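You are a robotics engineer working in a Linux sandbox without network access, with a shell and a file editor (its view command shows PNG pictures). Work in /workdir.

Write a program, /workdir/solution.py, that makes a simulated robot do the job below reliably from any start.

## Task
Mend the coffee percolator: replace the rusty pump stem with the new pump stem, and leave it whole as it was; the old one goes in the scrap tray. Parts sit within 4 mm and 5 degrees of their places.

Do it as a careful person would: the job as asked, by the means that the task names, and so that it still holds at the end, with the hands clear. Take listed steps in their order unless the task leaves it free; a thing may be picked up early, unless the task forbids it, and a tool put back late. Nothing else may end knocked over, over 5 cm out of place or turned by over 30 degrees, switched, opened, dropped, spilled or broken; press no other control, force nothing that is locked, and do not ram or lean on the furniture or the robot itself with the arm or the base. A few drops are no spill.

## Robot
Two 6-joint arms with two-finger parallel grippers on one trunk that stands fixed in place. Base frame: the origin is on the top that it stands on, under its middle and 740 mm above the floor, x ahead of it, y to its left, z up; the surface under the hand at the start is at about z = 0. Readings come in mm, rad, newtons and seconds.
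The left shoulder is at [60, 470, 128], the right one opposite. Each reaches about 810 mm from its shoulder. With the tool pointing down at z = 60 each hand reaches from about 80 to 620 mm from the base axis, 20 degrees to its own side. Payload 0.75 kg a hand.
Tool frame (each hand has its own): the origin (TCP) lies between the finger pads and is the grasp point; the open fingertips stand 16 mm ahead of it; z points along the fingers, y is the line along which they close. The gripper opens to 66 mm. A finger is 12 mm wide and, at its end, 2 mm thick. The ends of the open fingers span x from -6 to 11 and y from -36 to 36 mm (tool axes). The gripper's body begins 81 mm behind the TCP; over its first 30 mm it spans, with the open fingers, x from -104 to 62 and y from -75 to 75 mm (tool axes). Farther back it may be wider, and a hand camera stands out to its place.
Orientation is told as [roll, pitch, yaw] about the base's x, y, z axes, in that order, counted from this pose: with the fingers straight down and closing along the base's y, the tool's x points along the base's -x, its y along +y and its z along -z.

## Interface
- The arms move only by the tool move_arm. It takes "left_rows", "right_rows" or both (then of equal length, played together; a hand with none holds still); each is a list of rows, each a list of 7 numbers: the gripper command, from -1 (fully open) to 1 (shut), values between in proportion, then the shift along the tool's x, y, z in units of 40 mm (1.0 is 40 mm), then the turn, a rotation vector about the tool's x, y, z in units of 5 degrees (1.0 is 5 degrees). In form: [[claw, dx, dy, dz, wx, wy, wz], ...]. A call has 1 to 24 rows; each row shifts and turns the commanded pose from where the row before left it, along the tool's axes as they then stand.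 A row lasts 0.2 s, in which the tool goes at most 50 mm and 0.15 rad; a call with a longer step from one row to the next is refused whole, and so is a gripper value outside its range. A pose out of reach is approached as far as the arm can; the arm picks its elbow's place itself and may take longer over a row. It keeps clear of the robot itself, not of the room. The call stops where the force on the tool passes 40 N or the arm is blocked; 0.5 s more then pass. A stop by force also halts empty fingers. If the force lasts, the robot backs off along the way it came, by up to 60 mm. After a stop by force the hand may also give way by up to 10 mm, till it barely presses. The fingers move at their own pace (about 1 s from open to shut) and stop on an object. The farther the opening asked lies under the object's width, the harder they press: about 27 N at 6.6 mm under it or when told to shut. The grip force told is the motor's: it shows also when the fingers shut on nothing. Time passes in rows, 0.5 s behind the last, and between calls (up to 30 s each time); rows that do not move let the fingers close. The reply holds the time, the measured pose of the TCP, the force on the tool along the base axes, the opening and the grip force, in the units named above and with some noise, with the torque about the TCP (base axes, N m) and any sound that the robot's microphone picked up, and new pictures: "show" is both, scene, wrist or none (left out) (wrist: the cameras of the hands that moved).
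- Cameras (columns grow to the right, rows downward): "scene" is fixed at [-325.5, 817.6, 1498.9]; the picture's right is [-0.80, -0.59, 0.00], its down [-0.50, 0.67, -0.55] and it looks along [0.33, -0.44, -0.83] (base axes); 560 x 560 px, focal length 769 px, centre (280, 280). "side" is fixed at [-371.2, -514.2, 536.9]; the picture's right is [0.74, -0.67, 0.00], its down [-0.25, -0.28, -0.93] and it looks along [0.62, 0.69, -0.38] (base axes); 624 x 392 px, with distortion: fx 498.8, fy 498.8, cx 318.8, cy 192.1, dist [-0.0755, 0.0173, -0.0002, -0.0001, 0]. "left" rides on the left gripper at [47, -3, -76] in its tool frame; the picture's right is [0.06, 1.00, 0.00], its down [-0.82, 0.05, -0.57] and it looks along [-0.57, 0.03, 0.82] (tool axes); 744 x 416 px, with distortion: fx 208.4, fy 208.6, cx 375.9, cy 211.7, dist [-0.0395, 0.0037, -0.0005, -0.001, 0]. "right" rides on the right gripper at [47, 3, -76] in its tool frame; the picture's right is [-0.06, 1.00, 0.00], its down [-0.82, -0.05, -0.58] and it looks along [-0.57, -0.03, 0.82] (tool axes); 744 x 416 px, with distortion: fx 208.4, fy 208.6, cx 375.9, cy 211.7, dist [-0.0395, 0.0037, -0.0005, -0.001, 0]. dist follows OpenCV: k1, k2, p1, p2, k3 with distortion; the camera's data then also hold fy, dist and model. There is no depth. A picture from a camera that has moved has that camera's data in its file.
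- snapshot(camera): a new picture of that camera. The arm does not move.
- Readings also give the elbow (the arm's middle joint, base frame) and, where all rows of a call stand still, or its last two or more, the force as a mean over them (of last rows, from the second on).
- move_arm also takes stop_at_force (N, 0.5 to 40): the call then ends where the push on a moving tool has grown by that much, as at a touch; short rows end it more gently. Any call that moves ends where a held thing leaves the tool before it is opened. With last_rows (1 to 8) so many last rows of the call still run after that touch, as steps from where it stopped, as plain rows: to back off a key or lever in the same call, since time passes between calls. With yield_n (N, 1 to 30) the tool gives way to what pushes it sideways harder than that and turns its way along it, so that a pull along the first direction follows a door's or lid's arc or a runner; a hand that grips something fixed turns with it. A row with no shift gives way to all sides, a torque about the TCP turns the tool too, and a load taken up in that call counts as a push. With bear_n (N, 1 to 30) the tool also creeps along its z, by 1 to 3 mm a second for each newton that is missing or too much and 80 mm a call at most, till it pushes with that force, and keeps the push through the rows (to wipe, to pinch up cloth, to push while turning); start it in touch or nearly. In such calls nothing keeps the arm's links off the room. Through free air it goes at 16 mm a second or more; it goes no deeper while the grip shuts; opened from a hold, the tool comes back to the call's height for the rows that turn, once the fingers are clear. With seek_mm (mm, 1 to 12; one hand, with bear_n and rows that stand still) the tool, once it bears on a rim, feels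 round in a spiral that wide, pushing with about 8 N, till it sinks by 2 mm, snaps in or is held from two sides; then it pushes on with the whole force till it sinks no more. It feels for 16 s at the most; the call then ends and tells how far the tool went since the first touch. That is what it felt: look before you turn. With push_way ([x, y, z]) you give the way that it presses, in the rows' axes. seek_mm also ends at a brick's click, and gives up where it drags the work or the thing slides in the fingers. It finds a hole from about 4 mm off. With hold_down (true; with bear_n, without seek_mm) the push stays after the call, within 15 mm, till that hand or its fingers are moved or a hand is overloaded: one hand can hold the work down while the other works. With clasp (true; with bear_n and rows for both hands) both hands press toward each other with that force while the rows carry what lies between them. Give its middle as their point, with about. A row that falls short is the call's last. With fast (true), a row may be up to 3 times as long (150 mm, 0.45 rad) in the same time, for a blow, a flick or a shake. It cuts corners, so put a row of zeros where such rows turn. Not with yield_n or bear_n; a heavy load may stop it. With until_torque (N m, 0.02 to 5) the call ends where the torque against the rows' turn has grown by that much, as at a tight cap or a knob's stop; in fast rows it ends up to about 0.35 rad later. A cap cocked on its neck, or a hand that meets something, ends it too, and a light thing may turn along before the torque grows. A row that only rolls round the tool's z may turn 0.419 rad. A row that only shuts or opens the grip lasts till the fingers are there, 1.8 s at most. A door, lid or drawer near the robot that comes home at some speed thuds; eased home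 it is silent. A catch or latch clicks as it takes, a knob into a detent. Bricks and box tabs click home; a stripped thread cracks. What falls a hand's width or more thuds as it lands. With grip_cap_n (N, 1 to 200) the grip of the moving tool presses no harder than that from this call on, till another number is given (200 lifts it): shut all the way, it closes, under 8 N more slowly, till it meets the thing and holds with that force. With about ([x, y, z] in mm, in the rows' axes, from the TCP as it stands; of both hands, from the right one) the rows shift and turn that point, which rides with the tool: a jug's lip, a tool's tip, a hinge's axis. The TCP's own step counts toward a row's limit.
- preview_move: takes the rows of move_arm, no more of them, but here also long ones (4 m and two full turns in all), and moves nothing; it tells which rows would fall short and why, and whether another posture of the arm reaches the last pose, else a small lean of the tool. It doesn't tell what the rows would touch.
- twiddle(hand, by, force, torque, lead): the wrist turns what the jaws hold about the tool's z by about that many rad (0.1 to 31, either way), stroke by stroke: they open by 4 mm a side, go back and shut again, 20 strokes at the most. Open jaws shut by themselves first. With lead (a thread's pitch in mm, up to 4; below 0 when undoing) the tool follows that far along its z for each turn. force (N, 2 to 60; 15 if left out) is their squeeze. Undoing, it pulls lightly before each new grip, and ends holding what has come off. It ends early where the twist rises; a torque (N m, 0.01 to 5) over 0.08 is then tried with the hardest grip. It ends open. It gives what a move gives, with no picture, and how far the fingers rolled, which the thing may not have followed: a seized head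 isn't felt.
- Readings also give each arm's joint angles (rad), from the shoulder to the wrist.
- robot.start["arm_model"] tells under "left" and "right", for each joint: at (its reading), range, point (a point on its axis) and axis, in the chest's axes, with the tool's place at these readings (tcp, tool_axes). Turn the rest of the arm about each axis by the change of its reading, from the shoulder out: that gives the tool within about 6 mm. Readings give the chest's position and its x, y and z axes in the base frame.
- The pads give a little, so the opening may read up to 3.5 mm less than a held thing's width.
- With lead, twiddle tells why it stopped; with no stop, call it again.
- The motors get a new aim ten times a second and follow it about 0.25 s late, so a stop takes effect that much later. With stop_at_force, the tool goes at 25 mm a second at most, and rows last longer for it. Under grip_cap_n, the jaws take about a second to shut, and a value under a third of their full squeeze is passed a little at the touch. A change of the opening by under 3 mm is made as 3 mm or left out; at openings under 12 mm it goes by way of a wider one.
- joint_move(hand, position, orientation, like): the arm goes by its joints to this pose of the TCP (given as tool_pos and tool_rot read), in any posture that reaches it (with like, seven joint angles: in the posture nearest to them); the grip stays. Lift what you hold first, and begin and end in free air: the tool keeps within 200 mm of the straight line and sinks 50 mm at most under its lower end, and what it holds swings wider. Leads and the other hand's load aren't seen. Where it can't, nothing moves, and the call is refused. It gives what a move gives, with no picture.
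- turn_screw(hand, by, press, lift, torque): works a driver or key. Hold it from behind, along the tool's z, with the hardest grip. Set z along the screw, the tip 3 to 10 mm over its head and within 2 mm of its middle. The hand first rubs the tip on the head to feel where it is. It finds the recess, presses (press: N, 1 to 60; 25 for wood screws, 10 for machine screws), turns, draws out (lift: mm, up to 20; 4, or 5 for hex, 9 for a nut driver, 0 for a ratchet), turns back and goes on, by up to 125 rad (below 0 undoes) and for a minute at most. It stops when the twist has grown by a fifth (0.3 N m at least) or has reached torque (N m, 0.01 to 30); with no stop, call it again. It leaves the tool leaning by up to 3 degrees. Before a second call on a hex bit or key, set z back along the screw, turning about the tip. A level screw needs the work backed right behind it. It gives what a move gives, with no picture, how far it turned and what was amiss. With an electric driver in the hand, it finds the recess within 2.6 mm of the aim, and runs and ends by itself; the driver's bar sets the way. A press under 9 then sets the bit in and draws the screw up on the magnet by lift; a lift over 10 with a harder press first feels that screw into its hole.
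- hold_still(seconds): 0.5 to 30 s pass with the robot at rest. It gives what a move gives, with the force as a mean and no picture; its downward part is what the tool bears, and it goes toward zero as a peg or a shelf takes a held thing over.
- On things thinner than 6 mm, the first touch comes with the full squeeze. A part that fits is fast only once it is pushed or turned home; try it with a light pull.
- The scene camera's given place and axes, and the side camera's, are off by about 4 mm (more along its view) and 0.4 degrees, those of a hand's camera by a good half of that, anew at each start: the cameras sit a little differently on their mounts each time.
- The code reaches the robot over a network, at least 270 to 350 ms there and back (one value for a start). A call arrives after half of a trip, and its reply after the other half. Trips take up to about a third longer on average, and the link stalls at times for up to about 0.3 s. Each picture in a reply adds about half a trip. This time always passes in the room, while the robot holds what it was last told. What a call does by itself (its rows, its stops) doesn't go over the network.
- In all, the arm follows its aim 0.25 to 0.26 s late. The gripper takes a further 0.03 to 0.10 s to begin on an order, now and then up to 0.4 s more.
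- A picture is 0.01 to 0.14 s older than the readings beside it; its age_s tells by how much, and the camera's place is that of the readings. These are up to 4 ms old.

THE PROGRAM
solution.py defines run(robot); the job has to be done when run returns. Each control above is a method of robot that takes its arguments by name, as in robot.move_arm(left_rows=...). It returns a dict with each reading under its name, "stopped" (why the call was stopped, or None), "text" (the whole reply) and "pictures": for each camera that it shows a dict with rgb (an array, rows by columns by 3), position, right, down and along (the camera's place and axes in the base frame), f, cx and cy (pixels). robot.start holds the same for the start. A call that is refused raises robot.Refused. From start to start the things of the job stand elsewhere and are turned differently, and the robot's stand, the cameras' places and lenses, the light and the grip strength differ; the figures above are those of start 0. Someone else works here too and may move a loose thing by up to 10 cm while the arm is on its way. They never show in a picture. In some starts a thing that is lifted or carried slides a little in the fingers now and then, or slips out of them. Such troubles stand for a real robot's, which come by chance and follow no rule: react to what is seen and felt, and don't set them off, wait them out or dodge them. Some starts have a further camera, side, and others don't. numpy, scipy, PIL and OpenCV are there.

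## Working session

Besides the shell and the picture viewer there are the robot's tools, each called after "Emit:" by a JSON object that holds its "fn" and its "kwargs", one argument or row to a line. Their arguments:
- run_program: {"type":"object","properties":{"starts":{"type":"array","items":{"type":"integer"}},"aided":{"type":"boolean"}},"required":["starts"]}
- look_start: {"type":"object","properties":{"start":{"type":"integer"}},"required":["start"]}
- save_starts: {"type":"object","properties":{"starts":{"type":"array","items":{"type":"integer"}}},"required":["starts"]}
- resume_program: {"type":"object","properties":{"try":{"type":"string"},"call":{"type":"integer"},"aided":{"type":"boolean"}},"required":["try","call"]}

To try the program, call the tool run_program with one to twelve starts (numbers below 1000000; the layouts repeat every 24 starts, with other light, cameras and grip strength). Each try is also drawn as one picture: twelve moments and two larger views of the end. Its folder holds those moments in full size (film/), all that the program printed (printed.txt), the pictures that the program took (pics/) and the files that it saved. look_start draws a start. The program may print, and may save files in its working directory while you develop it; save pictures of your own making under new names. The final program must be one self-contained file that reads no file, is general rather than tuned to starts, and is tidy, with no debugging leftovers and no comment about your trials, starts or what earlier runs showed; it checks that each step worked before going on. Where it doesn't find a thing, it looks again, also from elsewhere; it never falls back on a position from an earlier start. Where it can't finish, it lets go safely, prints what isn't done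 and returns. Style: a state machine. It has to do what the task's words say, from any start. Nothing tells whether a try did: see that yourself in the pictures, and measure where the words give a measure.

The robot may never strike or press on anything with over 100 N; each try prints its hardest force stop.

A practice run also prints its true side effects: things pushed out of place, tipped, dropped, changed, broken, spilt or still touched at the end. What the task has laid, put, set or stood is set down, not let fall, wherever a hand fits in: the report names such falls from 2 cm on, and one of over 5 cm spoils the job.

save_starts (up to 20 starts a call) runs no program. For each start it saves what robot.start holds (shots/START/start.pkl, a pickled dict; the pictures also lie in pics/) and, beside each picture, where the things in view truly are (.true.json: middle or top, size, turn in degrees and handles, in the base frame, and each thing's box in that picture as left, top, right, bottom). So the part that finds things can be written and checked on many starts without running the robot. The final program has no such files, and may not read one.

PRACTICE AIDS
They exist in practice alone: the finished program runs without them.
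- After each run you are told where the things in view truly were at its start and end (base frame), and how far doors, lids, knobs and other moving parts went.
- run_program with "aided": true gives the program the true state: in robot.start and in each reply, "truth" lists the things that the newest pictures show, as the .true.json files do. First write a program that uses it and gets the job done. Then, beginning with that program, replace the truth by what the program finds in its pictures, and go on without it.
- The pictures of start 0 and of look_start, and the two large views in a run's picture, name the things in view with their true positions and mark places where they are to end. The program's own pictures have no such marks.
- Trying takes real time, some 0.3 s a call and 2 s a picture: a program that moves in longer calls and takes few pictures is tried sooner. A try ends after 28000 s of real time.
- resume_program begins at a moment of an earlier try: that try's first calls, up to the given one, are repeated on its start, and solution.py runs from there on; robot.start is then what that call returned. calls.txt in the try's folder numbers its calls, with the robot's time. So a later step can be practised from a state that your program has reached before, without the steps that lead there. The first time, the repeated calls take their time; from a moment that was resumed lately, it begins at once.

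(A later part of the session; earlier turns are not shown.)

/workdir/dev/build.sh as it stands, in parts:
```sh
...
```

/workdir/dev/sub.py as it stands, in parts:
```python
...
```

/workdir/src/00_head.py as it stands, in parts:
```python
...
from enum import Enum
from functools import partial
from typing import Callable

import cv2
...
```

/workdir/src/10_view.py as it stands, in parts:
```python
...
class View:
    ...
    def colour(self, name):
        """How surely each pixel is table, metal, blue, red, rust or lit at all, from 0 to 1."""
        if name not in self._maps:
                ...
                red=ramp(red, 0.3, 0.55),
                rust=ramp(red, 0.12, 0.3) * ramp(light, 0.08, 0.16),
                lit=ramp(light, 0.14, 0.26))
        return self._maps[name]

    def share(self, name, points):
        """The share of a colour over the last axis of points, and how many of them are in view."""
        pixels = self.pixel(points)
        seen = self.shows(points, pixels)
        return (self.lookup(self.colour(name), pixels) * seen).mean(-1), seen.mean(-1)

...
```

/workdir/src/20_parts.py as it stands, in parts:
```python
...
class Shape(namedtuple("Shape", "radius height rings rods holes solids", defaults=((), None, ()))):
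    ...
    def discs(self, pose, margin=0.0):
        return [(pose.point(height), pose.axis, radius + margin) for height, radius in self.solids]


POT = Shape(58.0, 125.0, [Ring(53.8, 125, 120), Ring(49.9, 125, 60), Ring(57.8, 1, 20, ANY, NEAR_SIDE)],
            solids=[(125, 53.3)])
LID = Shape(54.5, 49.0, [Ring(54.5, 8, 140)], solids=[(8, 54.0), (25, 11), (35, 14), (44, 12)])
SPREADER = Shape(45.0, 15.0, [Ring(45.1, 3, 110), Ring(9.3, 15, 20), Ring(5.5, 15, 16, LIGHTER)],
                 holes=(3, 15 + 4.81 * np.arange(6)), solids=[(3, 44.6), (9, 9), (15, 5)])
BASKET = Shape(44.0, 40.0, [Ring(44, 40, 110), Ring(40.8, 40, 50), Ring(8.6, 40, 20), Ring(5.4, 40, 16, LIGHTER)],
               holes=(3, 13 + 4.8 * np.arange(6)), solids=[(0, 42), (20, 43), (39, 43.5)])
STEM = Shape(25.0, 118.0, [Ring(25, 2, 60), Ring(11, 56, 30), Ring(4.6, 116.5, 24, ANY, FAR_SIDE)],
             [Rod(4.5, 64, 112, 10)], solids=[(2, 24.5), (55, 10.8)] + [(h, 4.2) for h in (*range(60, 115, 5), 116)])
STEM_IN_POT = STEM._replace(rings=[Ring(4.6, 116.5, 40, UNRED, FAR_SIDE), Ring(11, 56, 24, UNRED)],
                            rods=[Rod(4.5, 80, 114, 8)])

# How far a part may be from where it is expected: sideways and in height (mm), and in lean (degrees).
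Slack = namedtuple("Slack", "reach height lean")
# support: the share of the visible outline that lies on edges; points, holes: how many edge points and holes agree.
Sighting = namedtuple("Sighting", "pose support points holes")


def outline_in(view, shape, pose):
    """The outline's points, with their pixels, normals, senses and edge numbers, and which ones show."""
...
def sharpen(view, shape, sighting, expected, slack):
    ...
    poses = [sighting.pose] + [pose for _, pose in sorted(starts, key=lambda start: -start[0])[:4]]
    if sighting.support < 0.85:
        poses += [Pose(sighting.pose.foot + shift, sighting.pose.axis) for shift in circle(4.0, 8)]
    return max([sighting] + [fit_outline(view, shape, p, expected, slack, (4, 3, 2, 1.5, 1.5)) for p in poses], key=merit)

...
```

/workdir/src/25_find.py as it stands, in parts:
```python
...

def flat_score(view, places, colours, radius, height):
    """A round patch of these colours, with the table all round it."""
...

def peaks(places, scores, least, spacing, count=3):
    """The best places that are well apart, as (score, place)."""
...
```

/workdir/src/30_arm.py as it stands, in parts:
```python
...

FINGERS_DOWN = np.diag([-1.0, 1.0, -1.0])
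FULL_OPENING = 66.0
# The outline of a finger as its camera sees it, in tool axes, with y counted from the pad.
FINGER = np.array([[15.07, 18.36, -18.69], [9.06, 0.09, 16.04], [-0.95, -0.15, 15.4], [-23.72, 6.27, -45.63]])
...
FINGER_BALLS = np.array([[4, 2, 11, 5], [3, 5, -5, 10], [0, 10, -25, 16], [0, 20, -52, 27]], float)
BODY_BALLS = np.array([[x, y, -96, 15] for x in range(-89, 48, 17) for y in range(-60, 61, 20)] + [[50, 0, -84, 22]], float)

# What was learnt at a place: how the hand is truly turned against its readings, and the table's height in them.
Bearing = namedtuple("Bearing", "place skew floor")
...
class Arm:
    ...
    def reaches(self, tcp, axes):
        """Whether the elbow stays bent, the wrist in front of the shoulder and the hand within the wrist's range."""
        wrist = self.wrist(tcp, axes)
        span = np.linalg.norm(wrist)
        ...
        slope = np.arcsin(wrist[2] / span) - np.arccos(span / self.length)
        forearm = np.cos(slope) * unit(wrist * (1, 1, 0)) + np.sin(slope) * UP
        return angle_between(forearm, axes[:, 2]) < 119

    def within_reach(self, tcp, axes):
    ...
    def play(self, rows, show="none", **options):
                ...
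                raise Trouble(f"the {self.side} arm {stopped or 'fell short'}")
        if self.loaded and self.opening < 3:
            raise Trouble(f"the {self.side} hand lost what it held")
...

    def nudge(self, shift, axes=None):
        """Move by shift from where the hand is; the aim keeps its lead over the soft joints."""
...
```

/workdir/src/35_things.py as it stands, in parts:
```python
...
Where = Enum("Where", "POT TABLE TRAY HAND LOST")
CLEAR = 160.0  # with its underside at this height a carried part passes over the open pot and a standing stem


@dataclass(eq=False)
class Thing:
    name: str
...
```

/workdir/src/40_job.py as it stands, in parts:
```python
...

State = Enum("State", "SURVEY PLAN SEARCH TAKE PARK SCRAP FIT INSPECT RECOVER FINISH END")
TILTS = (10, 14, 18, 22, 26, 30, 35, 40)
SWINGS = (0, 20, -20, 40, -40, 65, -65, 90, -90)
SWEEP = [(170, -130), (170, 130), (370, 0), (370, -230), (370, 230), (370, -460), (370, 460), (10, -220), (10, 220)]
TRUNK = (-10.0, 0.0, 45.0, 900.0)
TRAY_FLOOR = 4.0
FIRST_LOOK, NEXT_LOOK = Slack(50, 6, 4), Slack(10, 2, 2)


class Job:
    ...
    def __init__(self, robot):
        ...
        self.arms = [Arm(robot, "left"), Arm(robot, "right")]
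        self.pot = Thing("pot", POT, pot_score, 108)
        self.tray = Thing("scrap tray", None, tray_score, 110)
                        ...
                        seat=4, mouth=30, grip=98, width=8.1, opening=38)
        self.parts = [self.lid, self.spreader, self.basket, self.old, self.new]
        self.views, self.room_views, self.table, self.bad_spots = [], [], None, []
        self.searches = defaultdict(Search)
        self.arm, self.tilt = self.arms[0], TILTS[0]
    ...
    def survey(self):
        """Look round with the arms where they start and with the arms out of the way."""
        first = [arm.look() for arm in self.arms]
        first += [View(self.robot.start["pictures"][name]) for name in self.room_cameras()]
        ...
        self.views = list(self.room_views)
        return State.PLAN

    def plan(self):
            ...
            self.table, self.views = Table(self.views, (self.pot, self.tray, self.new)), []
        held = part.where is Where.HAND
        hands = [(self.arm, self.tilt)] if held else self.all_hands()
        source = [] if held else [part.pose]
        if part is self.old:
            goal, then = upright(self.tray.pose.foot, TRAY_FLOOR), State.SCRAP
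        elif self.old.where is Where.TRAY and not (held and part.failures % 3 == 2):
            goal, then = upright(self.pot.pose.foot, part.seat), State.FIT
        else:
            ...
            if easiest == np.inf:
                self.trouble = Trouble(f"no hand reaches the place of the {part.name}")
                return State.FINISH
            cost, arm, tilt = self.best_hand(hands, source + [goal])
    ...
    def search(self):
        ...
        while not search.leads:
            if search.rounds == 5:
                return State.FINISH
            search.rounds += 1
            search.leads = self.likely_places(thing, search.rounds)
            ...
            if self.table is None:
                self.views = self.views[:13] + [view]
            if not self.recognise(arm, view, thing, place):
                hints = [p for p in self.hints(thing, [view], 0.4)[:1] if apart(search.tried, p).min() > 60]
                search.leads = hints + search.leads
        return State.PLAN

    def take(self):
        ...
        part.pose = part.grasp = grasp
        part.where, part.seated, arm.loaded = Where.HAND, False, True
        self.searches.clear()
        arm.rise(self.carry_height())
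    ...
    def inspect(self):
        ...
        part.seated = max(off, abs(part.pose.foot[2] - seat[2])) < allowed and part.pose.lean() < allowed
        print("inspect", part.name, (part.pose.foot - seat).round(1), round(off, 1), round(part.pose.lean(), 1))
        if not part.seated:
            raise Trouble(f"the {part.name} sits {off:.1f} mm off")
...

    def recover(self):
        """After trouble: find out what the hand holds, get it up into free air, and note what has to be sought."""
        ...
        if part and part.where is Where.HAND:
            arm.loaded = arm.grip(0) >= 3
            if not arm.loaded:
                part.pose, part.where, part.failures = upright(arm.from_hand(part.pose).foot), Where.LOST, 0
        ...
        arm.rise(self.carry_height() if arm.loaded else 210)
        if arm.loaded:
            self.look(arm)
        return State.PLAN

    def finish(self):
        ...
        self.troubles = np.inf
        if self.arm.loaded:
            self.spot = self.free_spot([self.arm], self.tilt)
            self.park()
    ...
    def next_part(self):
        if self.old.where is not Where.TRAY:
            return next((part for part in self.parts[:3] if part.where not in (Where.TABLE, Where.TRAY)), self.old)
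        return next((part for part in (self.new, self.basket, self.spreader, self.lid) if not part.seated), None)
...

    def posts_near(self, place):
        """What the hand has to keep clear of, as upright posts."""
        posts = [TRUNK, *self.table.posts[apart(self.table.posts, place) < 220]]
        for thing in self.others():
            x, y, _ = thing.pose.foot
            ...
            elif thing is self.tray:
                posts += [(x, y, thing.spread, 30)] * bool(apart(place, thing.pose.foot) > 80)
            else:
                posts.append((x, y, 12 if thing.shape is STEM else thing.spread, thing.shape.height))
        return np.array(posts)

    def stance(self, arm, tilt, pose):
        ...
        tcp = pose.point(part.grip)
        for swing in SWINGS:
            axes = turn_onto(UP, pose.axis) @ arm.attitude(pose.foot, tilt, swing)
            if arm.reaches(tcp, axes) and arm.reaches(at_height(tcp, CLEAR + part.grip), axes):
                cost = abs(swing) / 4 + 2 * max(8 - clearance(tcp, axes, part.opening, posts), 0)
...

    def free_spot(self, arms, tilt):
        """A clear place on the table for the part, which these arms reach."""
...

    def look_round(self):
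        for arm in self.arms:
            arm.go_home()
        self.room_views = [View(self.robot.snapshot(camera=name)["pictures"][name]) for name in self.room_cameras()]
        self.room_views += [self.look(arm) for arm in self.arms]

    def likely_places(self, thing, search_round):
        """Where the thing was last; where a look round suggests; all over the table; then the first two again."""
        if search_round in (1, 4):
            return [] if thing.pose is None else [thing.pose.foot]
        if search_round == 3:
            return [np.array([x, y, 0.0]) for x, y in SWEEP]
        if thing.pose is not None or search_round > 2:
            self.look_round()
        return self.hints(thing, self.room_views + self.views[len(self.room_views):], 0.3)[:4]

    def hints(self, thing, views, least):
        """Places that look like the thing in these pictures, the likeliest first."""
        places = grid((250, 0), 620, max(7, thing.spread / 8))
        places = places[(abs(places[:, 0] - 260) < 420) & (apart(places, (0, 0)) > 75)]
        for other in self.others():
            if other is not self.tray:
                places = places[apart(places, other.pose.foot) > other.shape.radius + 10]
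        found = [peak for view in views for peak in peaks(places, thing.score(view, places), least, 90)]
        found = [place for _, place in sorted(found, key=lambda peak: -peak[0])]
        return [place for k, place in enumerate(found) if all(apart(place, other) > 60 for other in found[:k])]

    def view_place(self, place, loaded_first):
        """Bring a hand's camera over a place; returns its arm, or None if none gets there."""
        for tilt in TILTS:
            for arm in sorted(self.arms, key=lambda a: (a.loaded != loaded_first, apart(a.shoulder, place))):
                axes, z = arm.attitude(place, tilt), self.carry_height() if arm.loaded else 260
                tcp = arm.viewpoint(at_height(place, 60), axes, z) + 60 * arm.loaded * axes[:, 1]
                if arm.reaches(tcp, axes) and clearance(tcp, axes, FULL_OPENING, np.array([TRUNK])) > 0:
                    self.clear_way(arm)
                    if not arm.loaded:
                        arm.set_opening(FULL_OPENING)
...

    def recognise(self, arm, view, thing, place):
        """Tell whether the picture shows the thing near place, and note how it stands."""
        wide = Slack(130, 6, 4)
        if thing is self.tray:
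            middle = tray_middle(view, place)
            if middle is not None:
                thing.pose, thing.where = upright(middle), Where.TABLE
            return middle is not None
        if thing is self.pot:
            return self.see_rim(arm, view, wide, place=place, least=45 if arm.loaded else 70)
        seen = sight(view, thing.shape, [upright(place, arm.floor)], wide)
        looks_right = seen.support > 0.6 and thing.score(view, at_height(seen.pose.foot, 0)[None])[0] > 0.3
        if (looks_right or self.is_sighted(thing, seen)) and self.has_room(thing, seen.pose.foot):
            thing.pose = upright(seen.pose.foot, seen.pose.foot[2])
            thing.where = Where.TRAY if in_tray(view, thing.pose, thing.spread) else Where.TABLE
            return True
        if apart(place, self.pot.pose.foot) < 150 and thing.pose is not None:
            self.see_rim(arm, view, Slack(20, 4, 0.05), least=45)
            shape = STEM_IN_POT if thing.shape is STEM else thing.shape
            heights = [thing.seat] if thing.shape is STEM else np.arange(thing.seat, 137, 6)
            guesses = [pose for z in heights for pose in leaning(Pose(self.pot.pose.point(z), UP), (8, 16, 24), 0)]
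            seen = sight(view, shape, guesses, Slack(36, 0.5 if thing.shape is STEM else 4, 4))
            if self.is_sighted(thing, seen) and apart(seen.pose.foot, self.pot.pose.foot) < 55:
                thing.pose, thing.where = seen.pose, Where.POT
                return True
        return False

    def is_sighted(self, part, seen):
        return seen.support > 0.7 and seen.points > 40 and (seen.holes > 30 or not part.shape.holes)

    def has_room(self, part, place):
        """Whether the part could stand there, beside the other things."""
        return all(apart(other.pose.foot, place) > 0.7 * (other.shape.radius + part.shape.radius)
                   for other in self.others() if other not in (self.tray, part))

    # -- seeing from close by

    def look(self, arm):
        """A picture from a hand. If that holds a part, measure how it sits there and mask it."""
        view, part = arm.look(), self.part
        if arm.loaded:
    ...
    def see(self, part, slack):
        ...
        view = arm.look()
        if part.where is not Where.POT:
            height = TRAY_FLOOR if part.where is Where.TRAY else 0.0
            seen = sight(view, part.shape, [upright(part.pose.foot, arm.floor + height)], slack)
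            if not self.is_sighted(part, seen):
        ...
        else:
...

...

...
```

```bash
cd /workdir && cp -r src dev/src_v13 && cat > /tmp/e.py <<'E'
exec(open('/workdir/dev/sub.py').read())
sub('/workdir/src/10_view.py', [
('"""How surely each pixel is table, metal, blue, red, rust or lit at all, from 0 to 1."""','"""How surely each pixel is table, metal, blue, red or rust, from 0 to 1."""'),
('''ramp(light, 0.08, 0.16),
                lit=ramp(light, 0.14, 0.26))''','''ramp(light, 0.08, 0.16))'''),
('''    def share(self, name, points):
        """The share of a colour over the last axis of points, and how many of them are in view."""
        pixels = self.pixel(points)
        seen = self.shows(points, pixels)
''','''    def share(self, name, points, discs=()):
        """The share of a colour over the last axis of points, and how many of them are in view."""
        pixels = self.pixel(points)
        seen = self.shows(points, pixels, discs)
'''),
])
sub('/workdir/src/20_parts.py', [
('''        return [(pose.point(height), pose.axis, radius + margin) for height, radius in self.solids]
''','''        return [(pose.point(height), pose.axis, radius + margin) for height, radius in self.solids]

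    def inside(self, pose):
        """Some points well within the part."""
        return pose.place(np.concatenate([circle(0.6 * r, int(r / 3), height) for height, r in self.solids]))

    def middle(self, pose):
        return pose.point(self.height / 2)

    def lowest(self, pose):
        return min(pose.point(height)[2] - r * np.hypot(*pose.axis[:2]) for height, r in self.solids)

    def resting(self, place, leans):
        """The poses in which the part lies on place, at each of these leans and all round."""
        axes = [way for lean in np.radians(leans) for way in circle(np.sin(lean), 1 + int(36 * np.sin(lean)), np.cos(lean))]
        poses = [Pose(place - self.height / 2 * axis, axis) for axis in axes]
        return [Pose(pose.foot + (place[2] - self.lowest(pose)) * UP, pose.axis) for pose in poses]
'''),
('''            solids=[(125, 53.3)])''','''            solids=[(125, 53.3), (85, 53.3), (50, 53.3), (20, 53.3)])'''),
('''                            rods=[Rod(4.5, 80, 114, 8)])
''','''                            rods=[Rod(4.5, 80, 114, 8)])
# A part that has fallen over shows other edges as well.
LID_FALLEN = LID._replace(rings=[Ring(54.5, 7, 110), Ring(47.5, 0, 30)])
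SPREADER_FALLEN = SPREADER._replace(rings=[*SPREADER.rings, Ring(8.5, 0, 20)])
BASKET_FALLEN = BASKET._replace(rings=[*BASKET.rings, Ring(42.6, -0.1, 110), Ring(8.5, -0.1, 20)],
                                rods=[Rod(43.8, 4, 36, 14)])
STEM_FALLEN = STEM._replace(rings=[Ring(11, 54, 16), Ring(25, 1, 50), Ring(4.5, 118, 8)],
                            rods=[Rod(4.5, 18, 46, 10), Rod(4.5, 62, 114, 18)])
'''),
('''    if sighting.support < 0.85:
        poses += [Pose(sighting.pose.foot + shift, sighting.pose.axis) for shift in circle(4.0, 8)]
''',''),
])
s=open('/workdir/src/25_find.py').read()
a=s.index('def flat_score'); b=s.index('def peaks')
s=s[:a]+'''def stem_score(view, places):
    """A round patch of metal with the table all round it, and more metal over it."""
    foot = places[:, None] + np.r_[circle(11.25, 6, 4), circle(19.5, 12, 4)]
    top = places[:, None] + np.r_[circle(7, 4, 56), circle(1, 2, 117)]
    beside = facing(view, places, np.r_[circle(36, 12), circle(49, 12)])
    patch = view.share("metal", foot)[0] * (0.4 + 0.6 * view.share("table", beside)[0]) - view.share("metal", beside)[0]
    return patch * (0.75 + 0.25 * view.share("metal", top)[0])


def litter_score(view, places, colour, discs):
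    """Something small of this colour that lies about, however it is turned, and is behind none of the discs."""
    patch = np.concatenate([circle(radius, radius // 2 + 1, 18) for radius in (8, 20, 32, 44)])
    inside, _ = view.share(colour, places[:, None] + patch, discs)
    spill, _ = view.share(colour, places[:, None] + circle(90, 20), discs)
    return np.tanh(4 * inside) * (1 - spill) + 0.3 * inside - spill


def tray_corners(view, place):
    """The corners of the tray, if a hand's camera shows most of it near place."""
    places = grid(place, 210, 5) + 20 * UP
    red = (view.share("red", places[:, None])[0] > 0.5).reshape(2 * (int(np.sqrt(len(places))),))
    red = places[ndimage.binary_opening(red).ravel()]
    patch = red[apart(red, np.median(red, 0)) < 170] if len(red) else red
    if len(patch) < 100:
        return None
    box = cv2.minAreaRect(patch[:, :2].astype(np.float32))
    return cv2.boxPoints(box).astype(float) if 110 < min(box[1]) and max(box[1]) < 220 else None


def in_tray(view, place, radius):
    red, shown = view.share("red", place + circle(radius + 10, 24))
    return red > 0.5 * shown


'''+s[b:]
open('/workdir/src/25_find.py','w').write(s)

sub('/workdir/src/30_arm.py', [
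('''BODY_BALLS = np.array([[x, y, -96, 15] for x in range(-89, 48, 17) for y in range(-60, 61, 20)] + [[50, 0, -84, 22]], float)
''','''BODY_BALLS = np.array([[x, y, -96, 15] for x in range(-89, 48, 17) for y in range(-60, 61, 20)]
                      + [[50, 0, -84, 22], [0, 0, -150, 50], [0, 0, -205, 50]], float)
'''),
('''        """Whether the elbow stays bent, the wrist in front of the shoulder and the hand within the wrist's range."""
''','''        """Whether the elbow stays bent, the wrist in front of the shoulder and its three joints in their range."""
'''),
('''        forearm = np.cos(slope) * unit(wrist * (1, 1, 0)) + np.sin(slope) * UP
        return angle_between(forearm, axes[:, 2]) < 119
''','''        outward = unit(wrist * (1, 1, 0))
        forearm = np.cos(slope) * outward + np.sin(slope) * UP
        hinge = unit(np.cross(forearm, axes[:, 2]))
        return (angle_between(np.cross(UP, outward), hinge) < 115 and 18 < angle_between(forearm, axes[:, 2]) < 119
                and angle_between(hinge, axes[:, 1]) < 160)
'''),
('''        if self.loaded and self.opening < 3:''','''        if self.loaded and self.opening < SHUT:'''),
('''FULL_OPENING = 66.0
''','''FULL_OPENING, SHUT = 66.0, 1.0
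'''),
('''    def nudge(self, shift, axes=None):''','''    def hang(self, place, z):
        """Rise to z and bring the hand over place, with its fingers hanging down."""
        tilt = next((tilt for tilt in TILTS if self.reaches(at_height(place, z), self.attitude(place, tilt))), TILTS[-1])
        self.travel(at_height(place, z), self.attitude(place, tilt), over=z, pace=25.0)

    def nudge(self, shift, axes=None):'''),
('''FINGERS_DOWN = np.diag([-1.0, 1.0, -1.0])
''','''FINGERS_DOWN = np.diag([-1.0, 1.0, -1.0])
TILTS = (10, 14, 18, 22, 26, 30, 35, 40)
'''),
])
E
python3 /tmp/e.py; cat > /tmp/w.py <<'E'
s=open('/workdir/src/35_things.py').read()
a=s.index('@dataclass(eq=False)\nclass Thing'); b=s.index('@dataclass\nclass Search')
s=s[:a]+'''# How a part is dealt with once it has fallen over. leans: those at which it may come to rest; pinches: (radius, height)
# of the points where it can be taken from the side; flat: whether the fingers then close along its axis; slants: the
# angles at which they may come; opening: how wide; tipping: up to which lean it rights itself when it is let go.
Fallen = namedtuple("Fallen", "shape leans pinches flat slants opening tipping")
FALLEN_LID = Fallen(LID_FALLEN, (0, 10, 20, 30, 40, 139), [(48, 7)], True, (-20, -10, 0, 10, 20), 44, 55)
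FALLEN_SPREADER = Fallen(SPREADER_FALLEN, (0, 10, 20, 30, 45, 60, 120, 135, 162, 178), [(41, 1.5)], True,
                         (-45, -30, -15, 0, 15, 30, 45), 26, 55)
FALLEN_BASKET = Fallen(BASKET_FALLEN, (0, 10, 20, 30, 40, 50, 88, 166, 178), [(41, 20)], True, (-10, 0, 10), 64, 50)
FALLEN_STEM = Fallen(STEM_FALLEN, (0, 15, 70, 80, 90, 100, 110), [(0, 76), (0, 96), (0, 36)], False,
                     (-36, -24, -12, 0, 12, 24, 36), 30, 22)


@dataclass(eq=False)
class Thing:
    name: str
    shape: Shape
    spread: float           # how far it stands out from its middle
    score: Callable = None  # how much places look like it from afar, as it stands before it is handled
    where: Where = Where.LOST
    pose: Pose = None       # where it was last seen; in the hand's axes while it is held


@dataclass(eq=False)
class Part(Thing):
    colour: str = "metal"
    fallen: Fallen = None
    seat: float = 0.0       # height of its underside in the percolator
    mouth: float = 0.0      # height of its underside where it may first meet something on its way in
    grip: float = 0.0       # height of the TCP over its underside when it is held
    width: float = 0.0      # what the fingers then read
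    opening: float = 0.0    # how wide they come for it
    seated: bool = False
    grasp: Pose = None      # its pose in the hand when it was taken, or after it last slid
    gathered: bool = False  # whether it is held from the side, to be stood up
    failures: int = 0

    def stands(self):
        return self.where in (Where.TABLE, Where.TRAY) and self.pose.lean() < LEANING


'''+s[b:]
s=s.replace('''a standing stem
''','''a standing stem
LEANING, TOPPLED = 12.0, 48.0  # degrees from which a part counts as leaning on something, and as fallen over
''',1)
open('/workdir/src/35_things.py','w').write(s)

exec(open('/workdir/dev/sub.py').read())
p='/workdir/src/40_job.py'
s=open(p).read()
def cut(s,a,b,new):
    i=s.index(a); j=s.index(b,i); return s[:i]+new+s[j:]
s=cut(s,'        self.pot = Thing("pot"','        self.parts = [','''        self.pot = Thing("pot", POT, 108, pot_score)
        self.tray = Thing("scrap tray", None, 110, tray_score)
        self.lid = Part("lid", LID, 55, where=Where.POT, colour="blue", fallen=FALLEN_LID,
                        seat=118, mouth=125, grip=39, width=27.9, opening=56, seated=True)
        self.spreader = Part("spreader", SPREADER, 45, where=Where.POT, fallen=FALLEN_SPREADER,
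                             seat=100, mouth=122, grip=21.5, width=18.6, opening=38)
        self.basket = Part("basket", BASKET, 44, where=Where.POT, fallen=FALLEN_BASKET,
                           seat=60, mouth=122, grip=40, width=16.3, opening=34)
        self.old = Part("rusty stem", STEM, 25, where=Where.POT, colour="rust", fallen=FALLEN_STEM,
                        seat=4, grip=98, width=8.1, opening=32)
        self.new = Part("new stem", STEM, 25, stem_score, fallen=FALLEN_STEM,
                        seat=4, mouth=30, grip=98, width=8.1, opening=38)
''')
s=cut(s,'        self.views, self.room_views, self.table','        self.searches =','''        self.views, self.first_round, self.table, self.tray_walls, self.bad_spots = [], [], None, [], []
''')
s=cut(s,'        first = [arm.look()','        return State.PLAN','''        self.views = [arm.look() for arm in self.arms]
        self.views += [View(self.robot.start["pictures"][name]) for name in self.room_cameras()]
        self.first_round = self.look_round()
        self.views += self.first_round
''')
s=cut(s,'    def look_round(self):','    def view_place(','''    def look_round(self):
        for arm in self.arms:
            arm.go_home()
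        views = [View(self.robot.snapshot(camera=name)["pictures"][name]) for name in self.room_cameras()]
        return views + [self.look(arm) for arm in self.arms]

    def likely_places(self, thing, search_round):
        """Where the thing was last; where a look round suggests; all over the table; then the first two again."""
        if search_round in (1, 4):
            return [] if thing.pose is None else [thing.pose.foot] + [self.pot.pose.foot] * (thing.score is None)
        if search_round == 3:
            return [np.array([x, y, 0.0]) for x, y in SWEEP]
        if thing.pose is None and search_round == 2:
            return self.hints(thing, [(view, None) for view in self.views], 0.3)[:4]
        return self.hints(thing, zip(self.look_round(), self.first_round), 0.3)[:4]

    def hints(self, thing, views, least):
        """Places that look like the thing, the likeliest first. Each view comes with an earlier one like it, or None."""
        places = grid((250, 0), 620, max(7, thing.spread / 8) if thing.score else 12)
        places = places[(abs(places[:, 0] - 260) < 420) & (apart(places, (0, 0)) > 75)]
        known = [other for other in self.others() if other not in (self.tray, thing)]
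        for other in known:
            places = places[apart(places, other.pose.foot) > other.shape.radius + 10]
        if thing.score:
            scores = [thing.score(view, places) for view, _ in views]
        else:
            places = places[self.table.openness(places) > 0]
            discs = [(at_height(other.pose.foot, max(height, 20)), UP, radius + 8)
                     for other in known for height, radius in other.shape.solids]
            score = partial(litter_score, places=places, colour=thing.colour, discs=discs)
            scores = [score(view) - (np.maximum(score(earlier), 0) if earlier else 0) for view, earlier in views]
        found = [peak for of_view in scores for peak in peaks(places, of_view, least, 90)]
        found = [place for _, place in sorted(found, key=lambda peak: -peak[0])]
        return [place for k, place in enumerate(found) if all(apart(place, other) > 60 for other in found[:k])]

''')
s=cut(s,'    def recognise(self','    # -- seeing from close by','''    def recognise(self, arm, view, thing, place):
        """Tell whether the picture shows the thing near place, and note how it stands."""
        if thing is self.pot:
            return self.see_rim(arm, view, WIDE_LOOK, place=place, least=45 if arm.loaded else 70)
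        if thing is self.tray:
            corners = tray_corners(view, place)
            if corners is not None:
                thing.pose, thing.where = upright(corners.mean(0)), Where.TABLE
                self.tray_walls = np.linspace(corners, np.roll(corners, 1, 0), 16, endpoint=False).reshape(-1, 2)
            return corners is not None
        floor = at_height(place, arm.floor)
        seen = sight(view, thing.shape, [upright(place, arm.floor)], WIDE_LOOK)
        if not (self.is_sighted(thing, seen) and seen.pose.lean() < LEANING and self.could_be(thing, view, seen.pose)):
            if thing.pose is not None and apart(place, self.pot.pose.foot) < 150 and self.find_in_pot(arm, view, thing):
                return True
            if thing.grasp is None:
                return False
            seen = sight(view, thing.fallen.shape, thing.shape.resting(floor, thing.fallen.leans), Slack(48, 8, 8))
            if seen.support < 0.72 or seen.points < 70 or not self.could_be(thing, view, seen.pose):
                return False
        thing.pose = seen.pose if seen.pose.lean() >= LEANING else upright(seen.pose.foot, seen.pose.foot[2])
        ends = [(thing.pose.foot, thing.spread), (thing.pose.point(thing.shape.height), 5)][:1 + (thing.pose.lean() > 0)]
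        thing.where = Where.TRAY if all(in_tray(view, *end) for end in ends) else Where.TABLE
        return True

    def find_in_pot(self, arm, view, part):
        """Tell whether the part is in the pot or on it, perhaps askew."""
        self.see_rim(arm, view, Slack(20, 4, 0.05), least=45)
        stem = part.shape is STEM
        heights = [part.seat] if stem else np.arange(part.seat, 137, 6)
        guesses = [pose for z in heights for pose in leaning(Pose(self.pot.pose.point(z), UP), (8, 16, 24), 0)]
        seen = sight(view, STEM_IN_POT if stem else part.shape, guesses, Slack(36, 0.5 if stem else 4, 4))
        if not self.is_sighted(part, seen) or apart(seen.pose.foot, self.pot.pose.foot) > 55:
            return False
        part.pose, part.where = seen.pose, Where.POT
        return True

    def is_sighted(self, part, seen):
        return seen.support > 0.7 and seen.points > 40 and (seen.holes > 30 or not part.shape.holes)

    def could_be(self, part, view, pose):
        """Whether what shows at this pose has the part's colour, rests on the table and is no other known thing."""
        share, shown = view.share(part.colour, part.shape.inside(pose))
        others = [t for t in (self.pot, *self.parts) if t.where in (Where.TABLE, Where.TRAY) and t is not part]
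        return (share > 0.3 * max(shown, 0.5) and abs(part.shape.lowest(pose)) < 30
                and all(apart(t.shape.middle(t.pose), part.shape.middle(pose)) > 0.8 * t.shape.radius for t in others))

''')
open(p,'w').write(s)
sub(p,[
('"SURVEY PLAN SEARCH TAKE PARK SCRAP FIT INSPECT RECOVER FINISH END"','"SURVEY PLAN SEARCH TAKE PARK SCRAP FIT INSPECT GATHER STAND RECOVER FINISH END"'),
('TILTS = (10, 14, 18, 22, 26, 30, 35, 40)\n',''),
('FIRST_LOOK, NEXT_LOOK = Slack(50, 6, 4), Slack(10, 2, 2)','WIDE_LOOK, FIRST_LOOK, NEXT_LOOK = Slack(130, 6, 4), Slack(50, 6, 4), Slack(10, 2, 2)'),
('''        held = part.where is Where.HAND
''','''        held = part.where is Where.HAND
        if held and part.gathered:
            return State.STAND
        if part.where in (Where.TABLE, Where.TRAY) and not part.stands():
            if part.pose.lean() > TOPPLED or self.best_hand(self.all_hands(), [part.pose])[0] > 100:
                return State.GATHER
'''),
('''                self.trouble = Trouble(f"no hand reaches the place of the {part.name}")
''','''                print(f"No hand reaches the place of the {part.name}.")
'''),
('''            if search.rounds == 5:
''','''            if search.rounds == 5:
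                print(f"The {thing.name} is nowhere to be seen.")
'''),
('''                self.views = self.views[:13] + [view]
''','''                self.views = self.views[:MOST_VIEWS] + [view]
'''),
('''TRAY_FLOOR = 4.0
''','''TRAY_FLOOR = 4.0
FREE_AIR = 240.0  # a height of the TCP at which the hand can turn any way
MOST_VIEWS = 14  # how many pictures are kept for the map of the table
'''),
('''                hints = [p for p in self.hints(thing, [view], 0.4)[:1] if apart(search.tried, p).min() > 60]
                search.leads = hints + search.leads
''','''                hints = self.hints(thing, [(view, None)], 0.4)
                hints = [p for p in hints if apart(search.tried, p).min() > 45 and apart(place, p) < 260]
                search.leads = hints[:len(search.tried) < 8 * search.rounds] + search.leads
'''),
('''        part.where, part.seated, arm.loaded = Where.HAND, False, True
''','''        part.where, part.seated, part.gathered, part.score, arm.loaded = Where.HAND, False, False, None, True
'''),
('''    def recover(self):''','''    def gather(self):
        """Pick up a part that has fallen over, from the side."""
        part = self.part
        holds = self.side_holds()
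        if not holds:
            print(f"No hand can pick up the {part.name} as it lies.")
            return State.FINISH
        arm, point, axes = holds[part.failures % min(len(holds), 4)]
        self.arm = arm
        self.clear_way(arm)
        arm.set_opening(part.fallen.opening)
        arm.hang(point, FREE_AIR)
        arm.travel(point - 90 * axes[:, 2], axes, over=FREE_AIR)
        for back, slack in ((45, Slack(30, 10, 8)), (25, Slack(10, 4, 4))):
            before = part.pose
            self.see(part, slack)
            swing = turn_onto(before.axis, part.pose.axis)
            point = part.shape.middle(part.pose) + swing @ (point - part.shape.middle(before))
            axes = swing @ axes
            tcp = self.off_the_table(point, axes)
            arm.nudge(tcp - back * axes[:, 2] - arm.tcp, axes)
        arm.glide(np.zeros(3), Pose(tcp, -axes[:, 2]))
        grasp = arm.to_hand(part.pose)
        if arm.grip(0) < SHUT:
            arm.grip(part.fallen.opening)
            arm.nudge(-40 * axes[:, 2])
            arm.hang(arm.tcp, FREE_AIR)
            part.failures += 1
            raise Missing(part)
        pads = np.array([0.0, 1.0, 0.0])
        axis = pads * np.sign(grasp.axis[1]) if part.fallen.flat else unit(grasp.axis * (1 - pads))
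        part.pose = Pose(turn_onto(grasp.axis, axis) @ grasp.foot, axis)
        part.where, part.gathered, arm.loaded = Where.HAND, True, True
        self.searches.clear()
        arm.rise(arm.tcp[2] + 60)
        arm.hang(arm.tcp, FREE_AIR)
        return State.PLAN

    def stand(self):
        """Put a gathered part down as nearly upright as the hand can, and let it settle."""
        arm, part = self.arm, self.part
        spot = self.free_spot([arm], TILTS[0])
        self.bad_spots.append(spot)
        ways = self.ways_to_stand(spot)
        if not ways:
            raise Trouble(f"the {part.name} cannot be stood up there")
        tcp, axes = ways[part.failures % min(len(ways), 4)]
        self.clear_way(arm)
        arm.hang(spot, FREE_AIR)
        arm.travel(tcp + (arm.floor + 25) * UP, axes, over=FREE_AIR, pace=25.0)
        if not arm.feel_down(45, 6.0):
            raise Trouble(f"nothing bears the {part.name}")
        self.bad_spots.pop()
        arm.grip(part.fallen.opening)
        part.pose, part.where, part.failures = upright(spot), Where.LOST, 0
        arm.nudge(-55 * axes[:, 2])
        arm.rise(FREE_AIR)
        arm.hang(spot, FREE_AIR)
        return State.PLAN

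    def recover(self):'''),
('''            arm.loaded = arm.grip(0) >= 3
''','''            arm.loaded = arm.grip(0) >= SHUT
'''),
('''        if arm.loaded:
            self.look(arm)
        return State.PLAN
''','''        if arm.axes[2, 2] > -0.7:
            arm.hang(arm.tcp, FREE_AIR)
        if arm.loaded:
            self.look(arm)
        return State.PLAN
'''),
('''        if self.arm.loaded:
            self.spot =''','''        if self.arm.loaded and self.part.gathered:
            self.stand()
        elif self.arm.loaded:
            self.spot ='''),
('''self.parts[:3] if part.where not in (Where.TABLE, Where.TRAY)), self.old)''','''self.parts[:3] if not part.stands()), self.old)'''),
('''    def posts_near(self, place):
        """What the hand has to keep clear of, as upright posts."""
        posts = [TRUNK, *self.table.posts[apart(self.table.posts, place) < 220]]
''','''    def posts_near(self, place, handle=True):
        """What the hand has to keep clear of, as upright posts; the pot's handle may stand out to any side."""
        posts = [TRUNK, *self.table.posts[apart(self.table.posts, place) < 260]]
'''),
('''                posts += [(x, y, thing.spread, 30)] * bool(apart(place, thing.pose.foot) > 80)
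            else:
                posts.append((x, y, 12 if thing.shape is STEM else thing.spread, thing.shape.height))
''','''                posts += [(*wall, 4, 30) for wall in self.tray_walls]
            else:
                radius = 12 if thing.shape is STEM else thing.spread if handle else thing.shape.radius
                posts.append((x, y, radius, thing.shape.height))
'''),
('''        for swing in SWINGS:
            axes = turn_onto(UP, pose.axis) @ arm.attitude(pose.foot, tilt, swing)
''','''        posts = np.r_[posts, [(0, 0, 2000, part.shape.lowest(pose) - 8)]]
        lean = np.eye(3) if part.shape is STEM else turn_onto(UP, pose.axis)
        for swing in SWINGS:
            axes = lean @ arm.attitude(pose.foot, tilt, swing)
'''),
('''    def free_spot(self, arms, tilt):''','''    def off_the_table(self, point, axes):
        """The TCP for pinching the fallen part at this point, raised so far that the hand clears the table."""
        part = self.part
        table = np.array([(0, 0, 2000, part.shape.lowest(part.pose) - 1)])
        return point + max(2 - clearance(point, axes, part.fallen.opening, table), 0) * UP

    def side_holds(self):
        """The ways to pinch the fallen part, the best first: each as the arm, the point and the tool axes."""
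        part, pose, holds = self.part, self.part.pose, []
        hard, soft = (self.posts_near(part.shape.middle(pose), handle) for handle in (False, True))
        for out, (radius, height), slant, sign in product(pose.place(circle(1.0, 24)) - pose.foot, part.fallen.pinches,
                                                          part.fallen.slants, (1, -1)):
            tangent = np.cross(pose.axis, out)
            z = turn(np.radians(slant) * tangent) @ -out
            y = sign * (np.cross(z, tangent) if part.fallen.flat else tangent)
            point, axes = pose.point(height) + radius * out, np.c_[np.cross(y, z), y, z]
            tcp = self.off_the_table(point, axes)
            path = [tcp - back * z for back in (0, 45, 90)]
            if z[2] > -0.5 or tcp[2] - point[2] > 14 or min(clearance(p, axes, part.fallen.opening, hard) for p in path) < 0:
                continue
            cost = 2 * max(10 - clearance(tcp, axes, part.fallen.opening, hard), 0) + tcp[2] - point[2]
            cost += 0.3 * max(-clearance(tcp, axes, part.fallen.opening, soft), 0) + 6 * part.fallen.pinches.index((radius, height))
            cost += 0.15 * abs(slant) if part.fallen.flat else 0.3 * slant + 6 * (axes[:, 0] @ pose.axis > 0)
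            for arm in self.arms:
                if all(arm.reaches(p, axes) for p in (*path, at_height(path[-1], FREE_AIR))):
                    twist = Rotation.from_matrix(arm.attitude(point, 10).T @ axes).magnitude()
                    holds.append((cost + 6 * twist + apart(point, arm.shoulder) / 100, (arm, point, axes)))
        return [hold for _, hold in sorted(holds, key=lambda hold: hold[0])]

    def ways_to_stand(self, spot):
        """The TCPs and tool axes with which the gathered part rests on the spot and rights itself, the best first."""
        arm, part, ways = self.arm, self.part, []
        posts = np.r_[self.posts_near(spot), [(0, 0, 2000, 0)]]
        for tilt, swing, roll in product(range(30, 80, 5), range(-120, 121, 15), (0, 90, -90, 180)):
            axes = arm.attitude(spot, tilt, swing) @ turn(np.radians(roll) * UP)
            pose = Pose(axes @ part.pose.foot, axes @ part.pose.axis)
            tcp = at_height(spot - part.shape.middle(pose), -part.shape.lowest(pose))
            path = (tcp, tcp - 55 * axes[:, 2], at_height(tcp, FREE_AIR))
            if pose.lean() < part.fallen.tipping and all(arm.reaches(p, axes) for p in path):
                gap = min(clearance(p, axes, part.fallen.opening, posts) for p in path)
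                twist = Rotation.from_matrix(arm.attitude(spot, 10).T @ axes).magnitude()
                ways += [(pose.lean() + 2 * max(12 - gap, 0) + 6 * twist, (tcp, axes))] * bool(gap > 2)
        return [way for _, way in sorted(ways, key=lambda way: way[0])]

    def free_spot(self, arms, tilt):'''),
('''        if arm.loaded:
            grasp = arm.from_hand(part.grasp)''','''        if arm.loaded and not part.gathered:
            grasp = arm.from_hand(part.grasp)'''),
('''        if part.where is not Where.POT:
            height = TRAY_FLOOR if part.where is Where.TRAY else 0.0
            seen = sight(view, part.shape, [upright(part.pose.foot, arm.floor + height)], slack)
            if not self.is_sighted(part, seen):
                raise Missing(part)
            part.pose = arm.level(view, seen.pose, height)
            return view
        covered = part is self.lid and not part.seated
        if not covered and not self.see_rim(arm, view, slack, least=60) and part.pose.lean() < 4:
            raise Missing(self.pot)
        if part.shape is STEM:
            seen = sight(view, STEM_IN_POT, [part.pose], Slack(10, 0.5, 2))
        else:
            seen = sight(view, part.shape, [part.pose], slack._replace(reach=min(slack.reach, 20)))
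        if not self.is_sighted(part, seen):
            raise Missing(part)
        part.pose = seen.pose
        return view
''','''        if part.stands():
            height = TRAY_FLOOR if part.where is Where.TRAY else 0.0
            seen = sight(view, part.shape, [upright(part.pose.foot, arm.floor + height)], slack)
            if not self.is_sighted(part, seen) or seen.pose.lean() > LEANING or not self.could_be(part, view, seen.pose):
                raise Missing(part)
            part.pose = arm.level(view, seen.pose, height)
        elif part.where is Where.POT:
            rim = part is self.lid and not part.seated or self.see_rim(arm, view, slack, least=60)
            if part.shape is STEM:
                seen = sight(view, STEM_IN_POT, [part.pose], Slack(10, 0.5, 2))
            else:
                seen = sight(view, part.shape, [part.pose], slack._replace(reach=min(slack.reach, 20)))
            if not self.is_sighted(part, seen):
                raise Missing(part if rim else self.pot)
            part.pose = seen.pose
        else:
            seen = sight(view, part.fallen.shape, leaning(part.pose, [slack.lean], part.shape.height / 2), slack)
            if seen.support < 0.65 or seen.points < 35:
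                raise Missing(part)
            part.pose = seen.pose
        return view
'''),
('in_tray(view, part.pose, part.spread)','in_tray(view, part.pose.foot, part.spread)'),
('''        print("inspect", part.name, (part.pose.foot - seat).round(1), round(off, 1), round(part.pose.lean(), 1))
''',''),
('''            print("touch", part.name, round(arm.from_hand(part.pose).foot[2] - level, 1))
''',''),
])
sub('/workdir/src/00_head.py',[('from functools import partial\n','from functools import partial\nfrom itertools import product\n')])
E
python3 /tmp/w.py && dev/build.sh drop 0.6 1 1 "rusty stem new stem" && python3 -m pyflakes solution.py 2>&1 | head
```

```text
1558 solution.py
python3.13: No module named pyflakes
```

Emit:
{"fn": "run_program", "kwargs": {
  "starts": [36,37,38,39],
  "aided": true
}}

```text
start 36: the program ran to its end; ended at 409 s after 230 calls; force stops 0; side effects: none; picture: runs/015_start36/film.png
truly, at the start (base frame, mm): percolator pot middle [174.0, -5.0, 63.0], turned -61.0 degrees; pump stem middle [289.0, -204.0, 59.0], turned 47.0 degrees; percolator lid middle [170.0, 2.0, 143.0], turned -61.0 degrees; perc scrap top [194.0, 229.0, 4.0], turned -78.0 degrees; scrap tray middle [194.0, 229.0, 15.0], turned -78.0 degrees; leaflet middle [610.0, -157.0, 133.0], turned -102.0 degrees
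truly, at the end (base frame, mm): percolator pot middle [174.0, -5.0, 63.0], turned -61.0 degrees; pump stem middle [170.0, 1.0, 63.0], turned 80.0 degrees; percolator lid middle [171.0, 2.0, 143.0], turned -58.0 degrees; rusty pump stem middle [205.0, 264.0, 63.0], turned -61.0 degrees; perc scrap top [194.0, 229.0, 4.0], turned -78.0 degrees; scrap tray middle [194.0, 229.0, 15.0], turned -78.0 degrees
Trouble at SCRAP: dropped on purpose
Trouble at SCRAP: the rusty stem is not where it was
Done: the percolator is mended.

start 37: the program ran to its end; ended at 465 s after 250 calls; force stops 0; side effects: none; picture: runs/015_start37/film.png
truly, at the start (base frame, mm): percolator pot middle [127.0, 192.0, 63.0], turned -114.0 degrees; pump stem middle [272.0, 157.0, 59.0], turned -152.0 degrees; percolator lid middle [130.0, 199.0, 143.0], turned -114.0 degrees; perc scrap top [357.0, 306.0, 4.0], turned -68.0 degrees; scrap tray middle [357.0, 306.0, 15.0], turned -68.0 degrees; leaflet middle [604.0, 89.0, 133.0], turned -97.0 degrees
truly, at the end (base frame, mm): percolator pot middle [127.0, 192.0, 63.0], turned -114.0 degrees; pump stem middle [129.0, 199.0, 63.0], turned 169.0 degrees; percolator lid middle [129.0, 200.0, 143.0], turned -115.0 degrees; rusty pump stem middle [363.0, 307.0, 63.0], turned 171.0 degrees; perc scrap top [357.0, 306.0, 4.0], turned -68.0 degrees; scrap tray middle [357.0, 306.0, 15.0], turned -68.0 degrees
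Trouble at SCRAP: dropped on purpose
Trouble at TAKE: the rusty stem is not where it was
Done: the percolator is mended.

start 38: the program ran to its end; ended at 217 s after 106 calls; force stops 0; side effects: perc stem old was dropped, not set down; picture: runs/015_start38/film.png
truly, at the start (base frame, mm): percolator pot middle [364.0, -76.0, 63.0], turned -100.0 degrees; pump stem middle [159.0, -133.0, 59.0], turned 50.0 degrees; percolator lid middle [365.0, -68.0, 143.0], turned -100.0 degrees; perc scrap top [353.0, 164.0, 4.0], turned -83.0 degrees; scrap tray middle [353.0, 164.0, 15.0], turned -83.0 degrees; leaflet middle [616.0, -69.0, 133.0], turned -91.0 degrees
truly, at the end (base frame, mm): percolator pot middle [364.0, -76.0, 63.0], turned -100.0 degrees; pump stem middle [159.0, -133.0, 59.0], turned 50.0 degrees; coffee basket middle [301.0, -440.0, 20.0], turned -140.0 degrees; coffee spreader middle [429.0, -323.0, 8.0], turned -130.0 degrees; percolator lid middle [292.0, -295.0, 25.0], turned -116.0 degrees; rusty pump stem middle [127.0, 148.0, 15.0], turned -135.0 degrees; perc scrap top [353.0, 164.0, 4.0], turned -83.0 degrees; scrap tray middle [353.0, 164.0, 15.0], turned -83.0 degrees
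Trouble at SCRAP: dropped on purpose
Not done: the rusty stem is not in the scrap tray; the new stem is not in its place; the basket is not in its place; the spreader is not in its place; the lid is not in its place

start 39: the program ran to its end; ended at 251 s after 147 calls; force stops 0; side effects: perc stem old is still touched; perc stem old was dropped, not set down; picture: runs/015_start39/film.png
truly, at the start (base frame, mm): percolator pot middle [115.0, -162.0, 63.0], turned -89.0 degrees; pump stem middle [264.0, -160.0, 59.0], turned -176.0 degrees; percolator lid middle [115.0, -154.0, 143.0], turned -89.0 degrees; perc scrap top [167.0, 145.0, 4.0], turned -62.0 degrees
truly, at the end (base frame, mm): percolator pot middle [115.0, -162.0, 63.0], turned -89.0 degrees; pump stem middle [264.0, -160.0, 59.0], turned -176.0 degrees; coffee basket middle [300.0, -12.0, 20.0], turned -110.0 degrees; coffee spreader middle [381.0, -250.0, 8.0], turned -137.0 degrees; percolator lid middle [273.0, -340.0, 25.0], turned -137.0 degrees; rusty pump stem middle [161.0, 14.0, 227.0], turned 18.0 degrees; perc scrap top [167.0, 146.0, 4.0], turned -62.0 degrees; scrap tray middle [167.0, 146.0, 15.0], turned -62.0 degrees; leaflet middle [579.0, -20.0, 133.0], turned -94.0 degrees
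Trouble at PARK: dropped on purpose
solution.py:492: RuntimeWarning: Mean of empty slice.
  found.append((scores[best], places[top].mean(0)))
  ret = um.true_divide(
Trouble at STAND: the rusty stem cannot be stood up there
Trouble at STAND: the rusty stem cannot be stood up there
Trouble at STAND: the rusty stem cannot be stood up there
Trouble at STAND: the rusty stem cannot be stood up there
Trouble at STAND: the rusty stem cannot be stood up there
Trouble at STAND: the rusty stem cannot be stood up there
Trouble at STAND: the rusty stem cannot be stood up there
Trouble at STAND: the rusty stem cannot be stood up there
Trouble at STAND: the rusty stem cannot be stood up there
Trouble at STAND: the rusty stem cannot be stood up there
Trouble at STAND: the rusty stem cannot be stood up there
Trouble at STAND: the rusty stem cannot be stood up there
Trouble at STAND: the rusty stem cannot be stood up there
Trouble at STAND: the rusty stem cannot be stood up there
Trouble at STAND: the rusty stem cannot be stood up there
Trouble at STAND: the rusty stem cannot be stood up there
Trouble at STAND: the rusty stem cannot be stood up there
Trouble at STAND: the rusty stem cannot be stood up there
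Trouble at STAND: the rusty stem cannot be stood up there
Trouble at STAND: the rusty stem cannot be stood up there
Trouble at STAND: there is no clear place for the rusty stem
Trouble at STAND: there is no clear place for the rusty stem
Trouble at STAND: there is no clear place for the rusty stem
Trouble at STAND: there is no clear place for the rusty stem
Trouble at STAND: there is no clear place for the rusty stem
Trouble at FINISH: there is no clear place for the rusty stem
Not done: the rusty stem is not in the scrap tray; the new stem is not in its place; the basket is not in its place; the spreader is not in its place; the lid is not in its place
```

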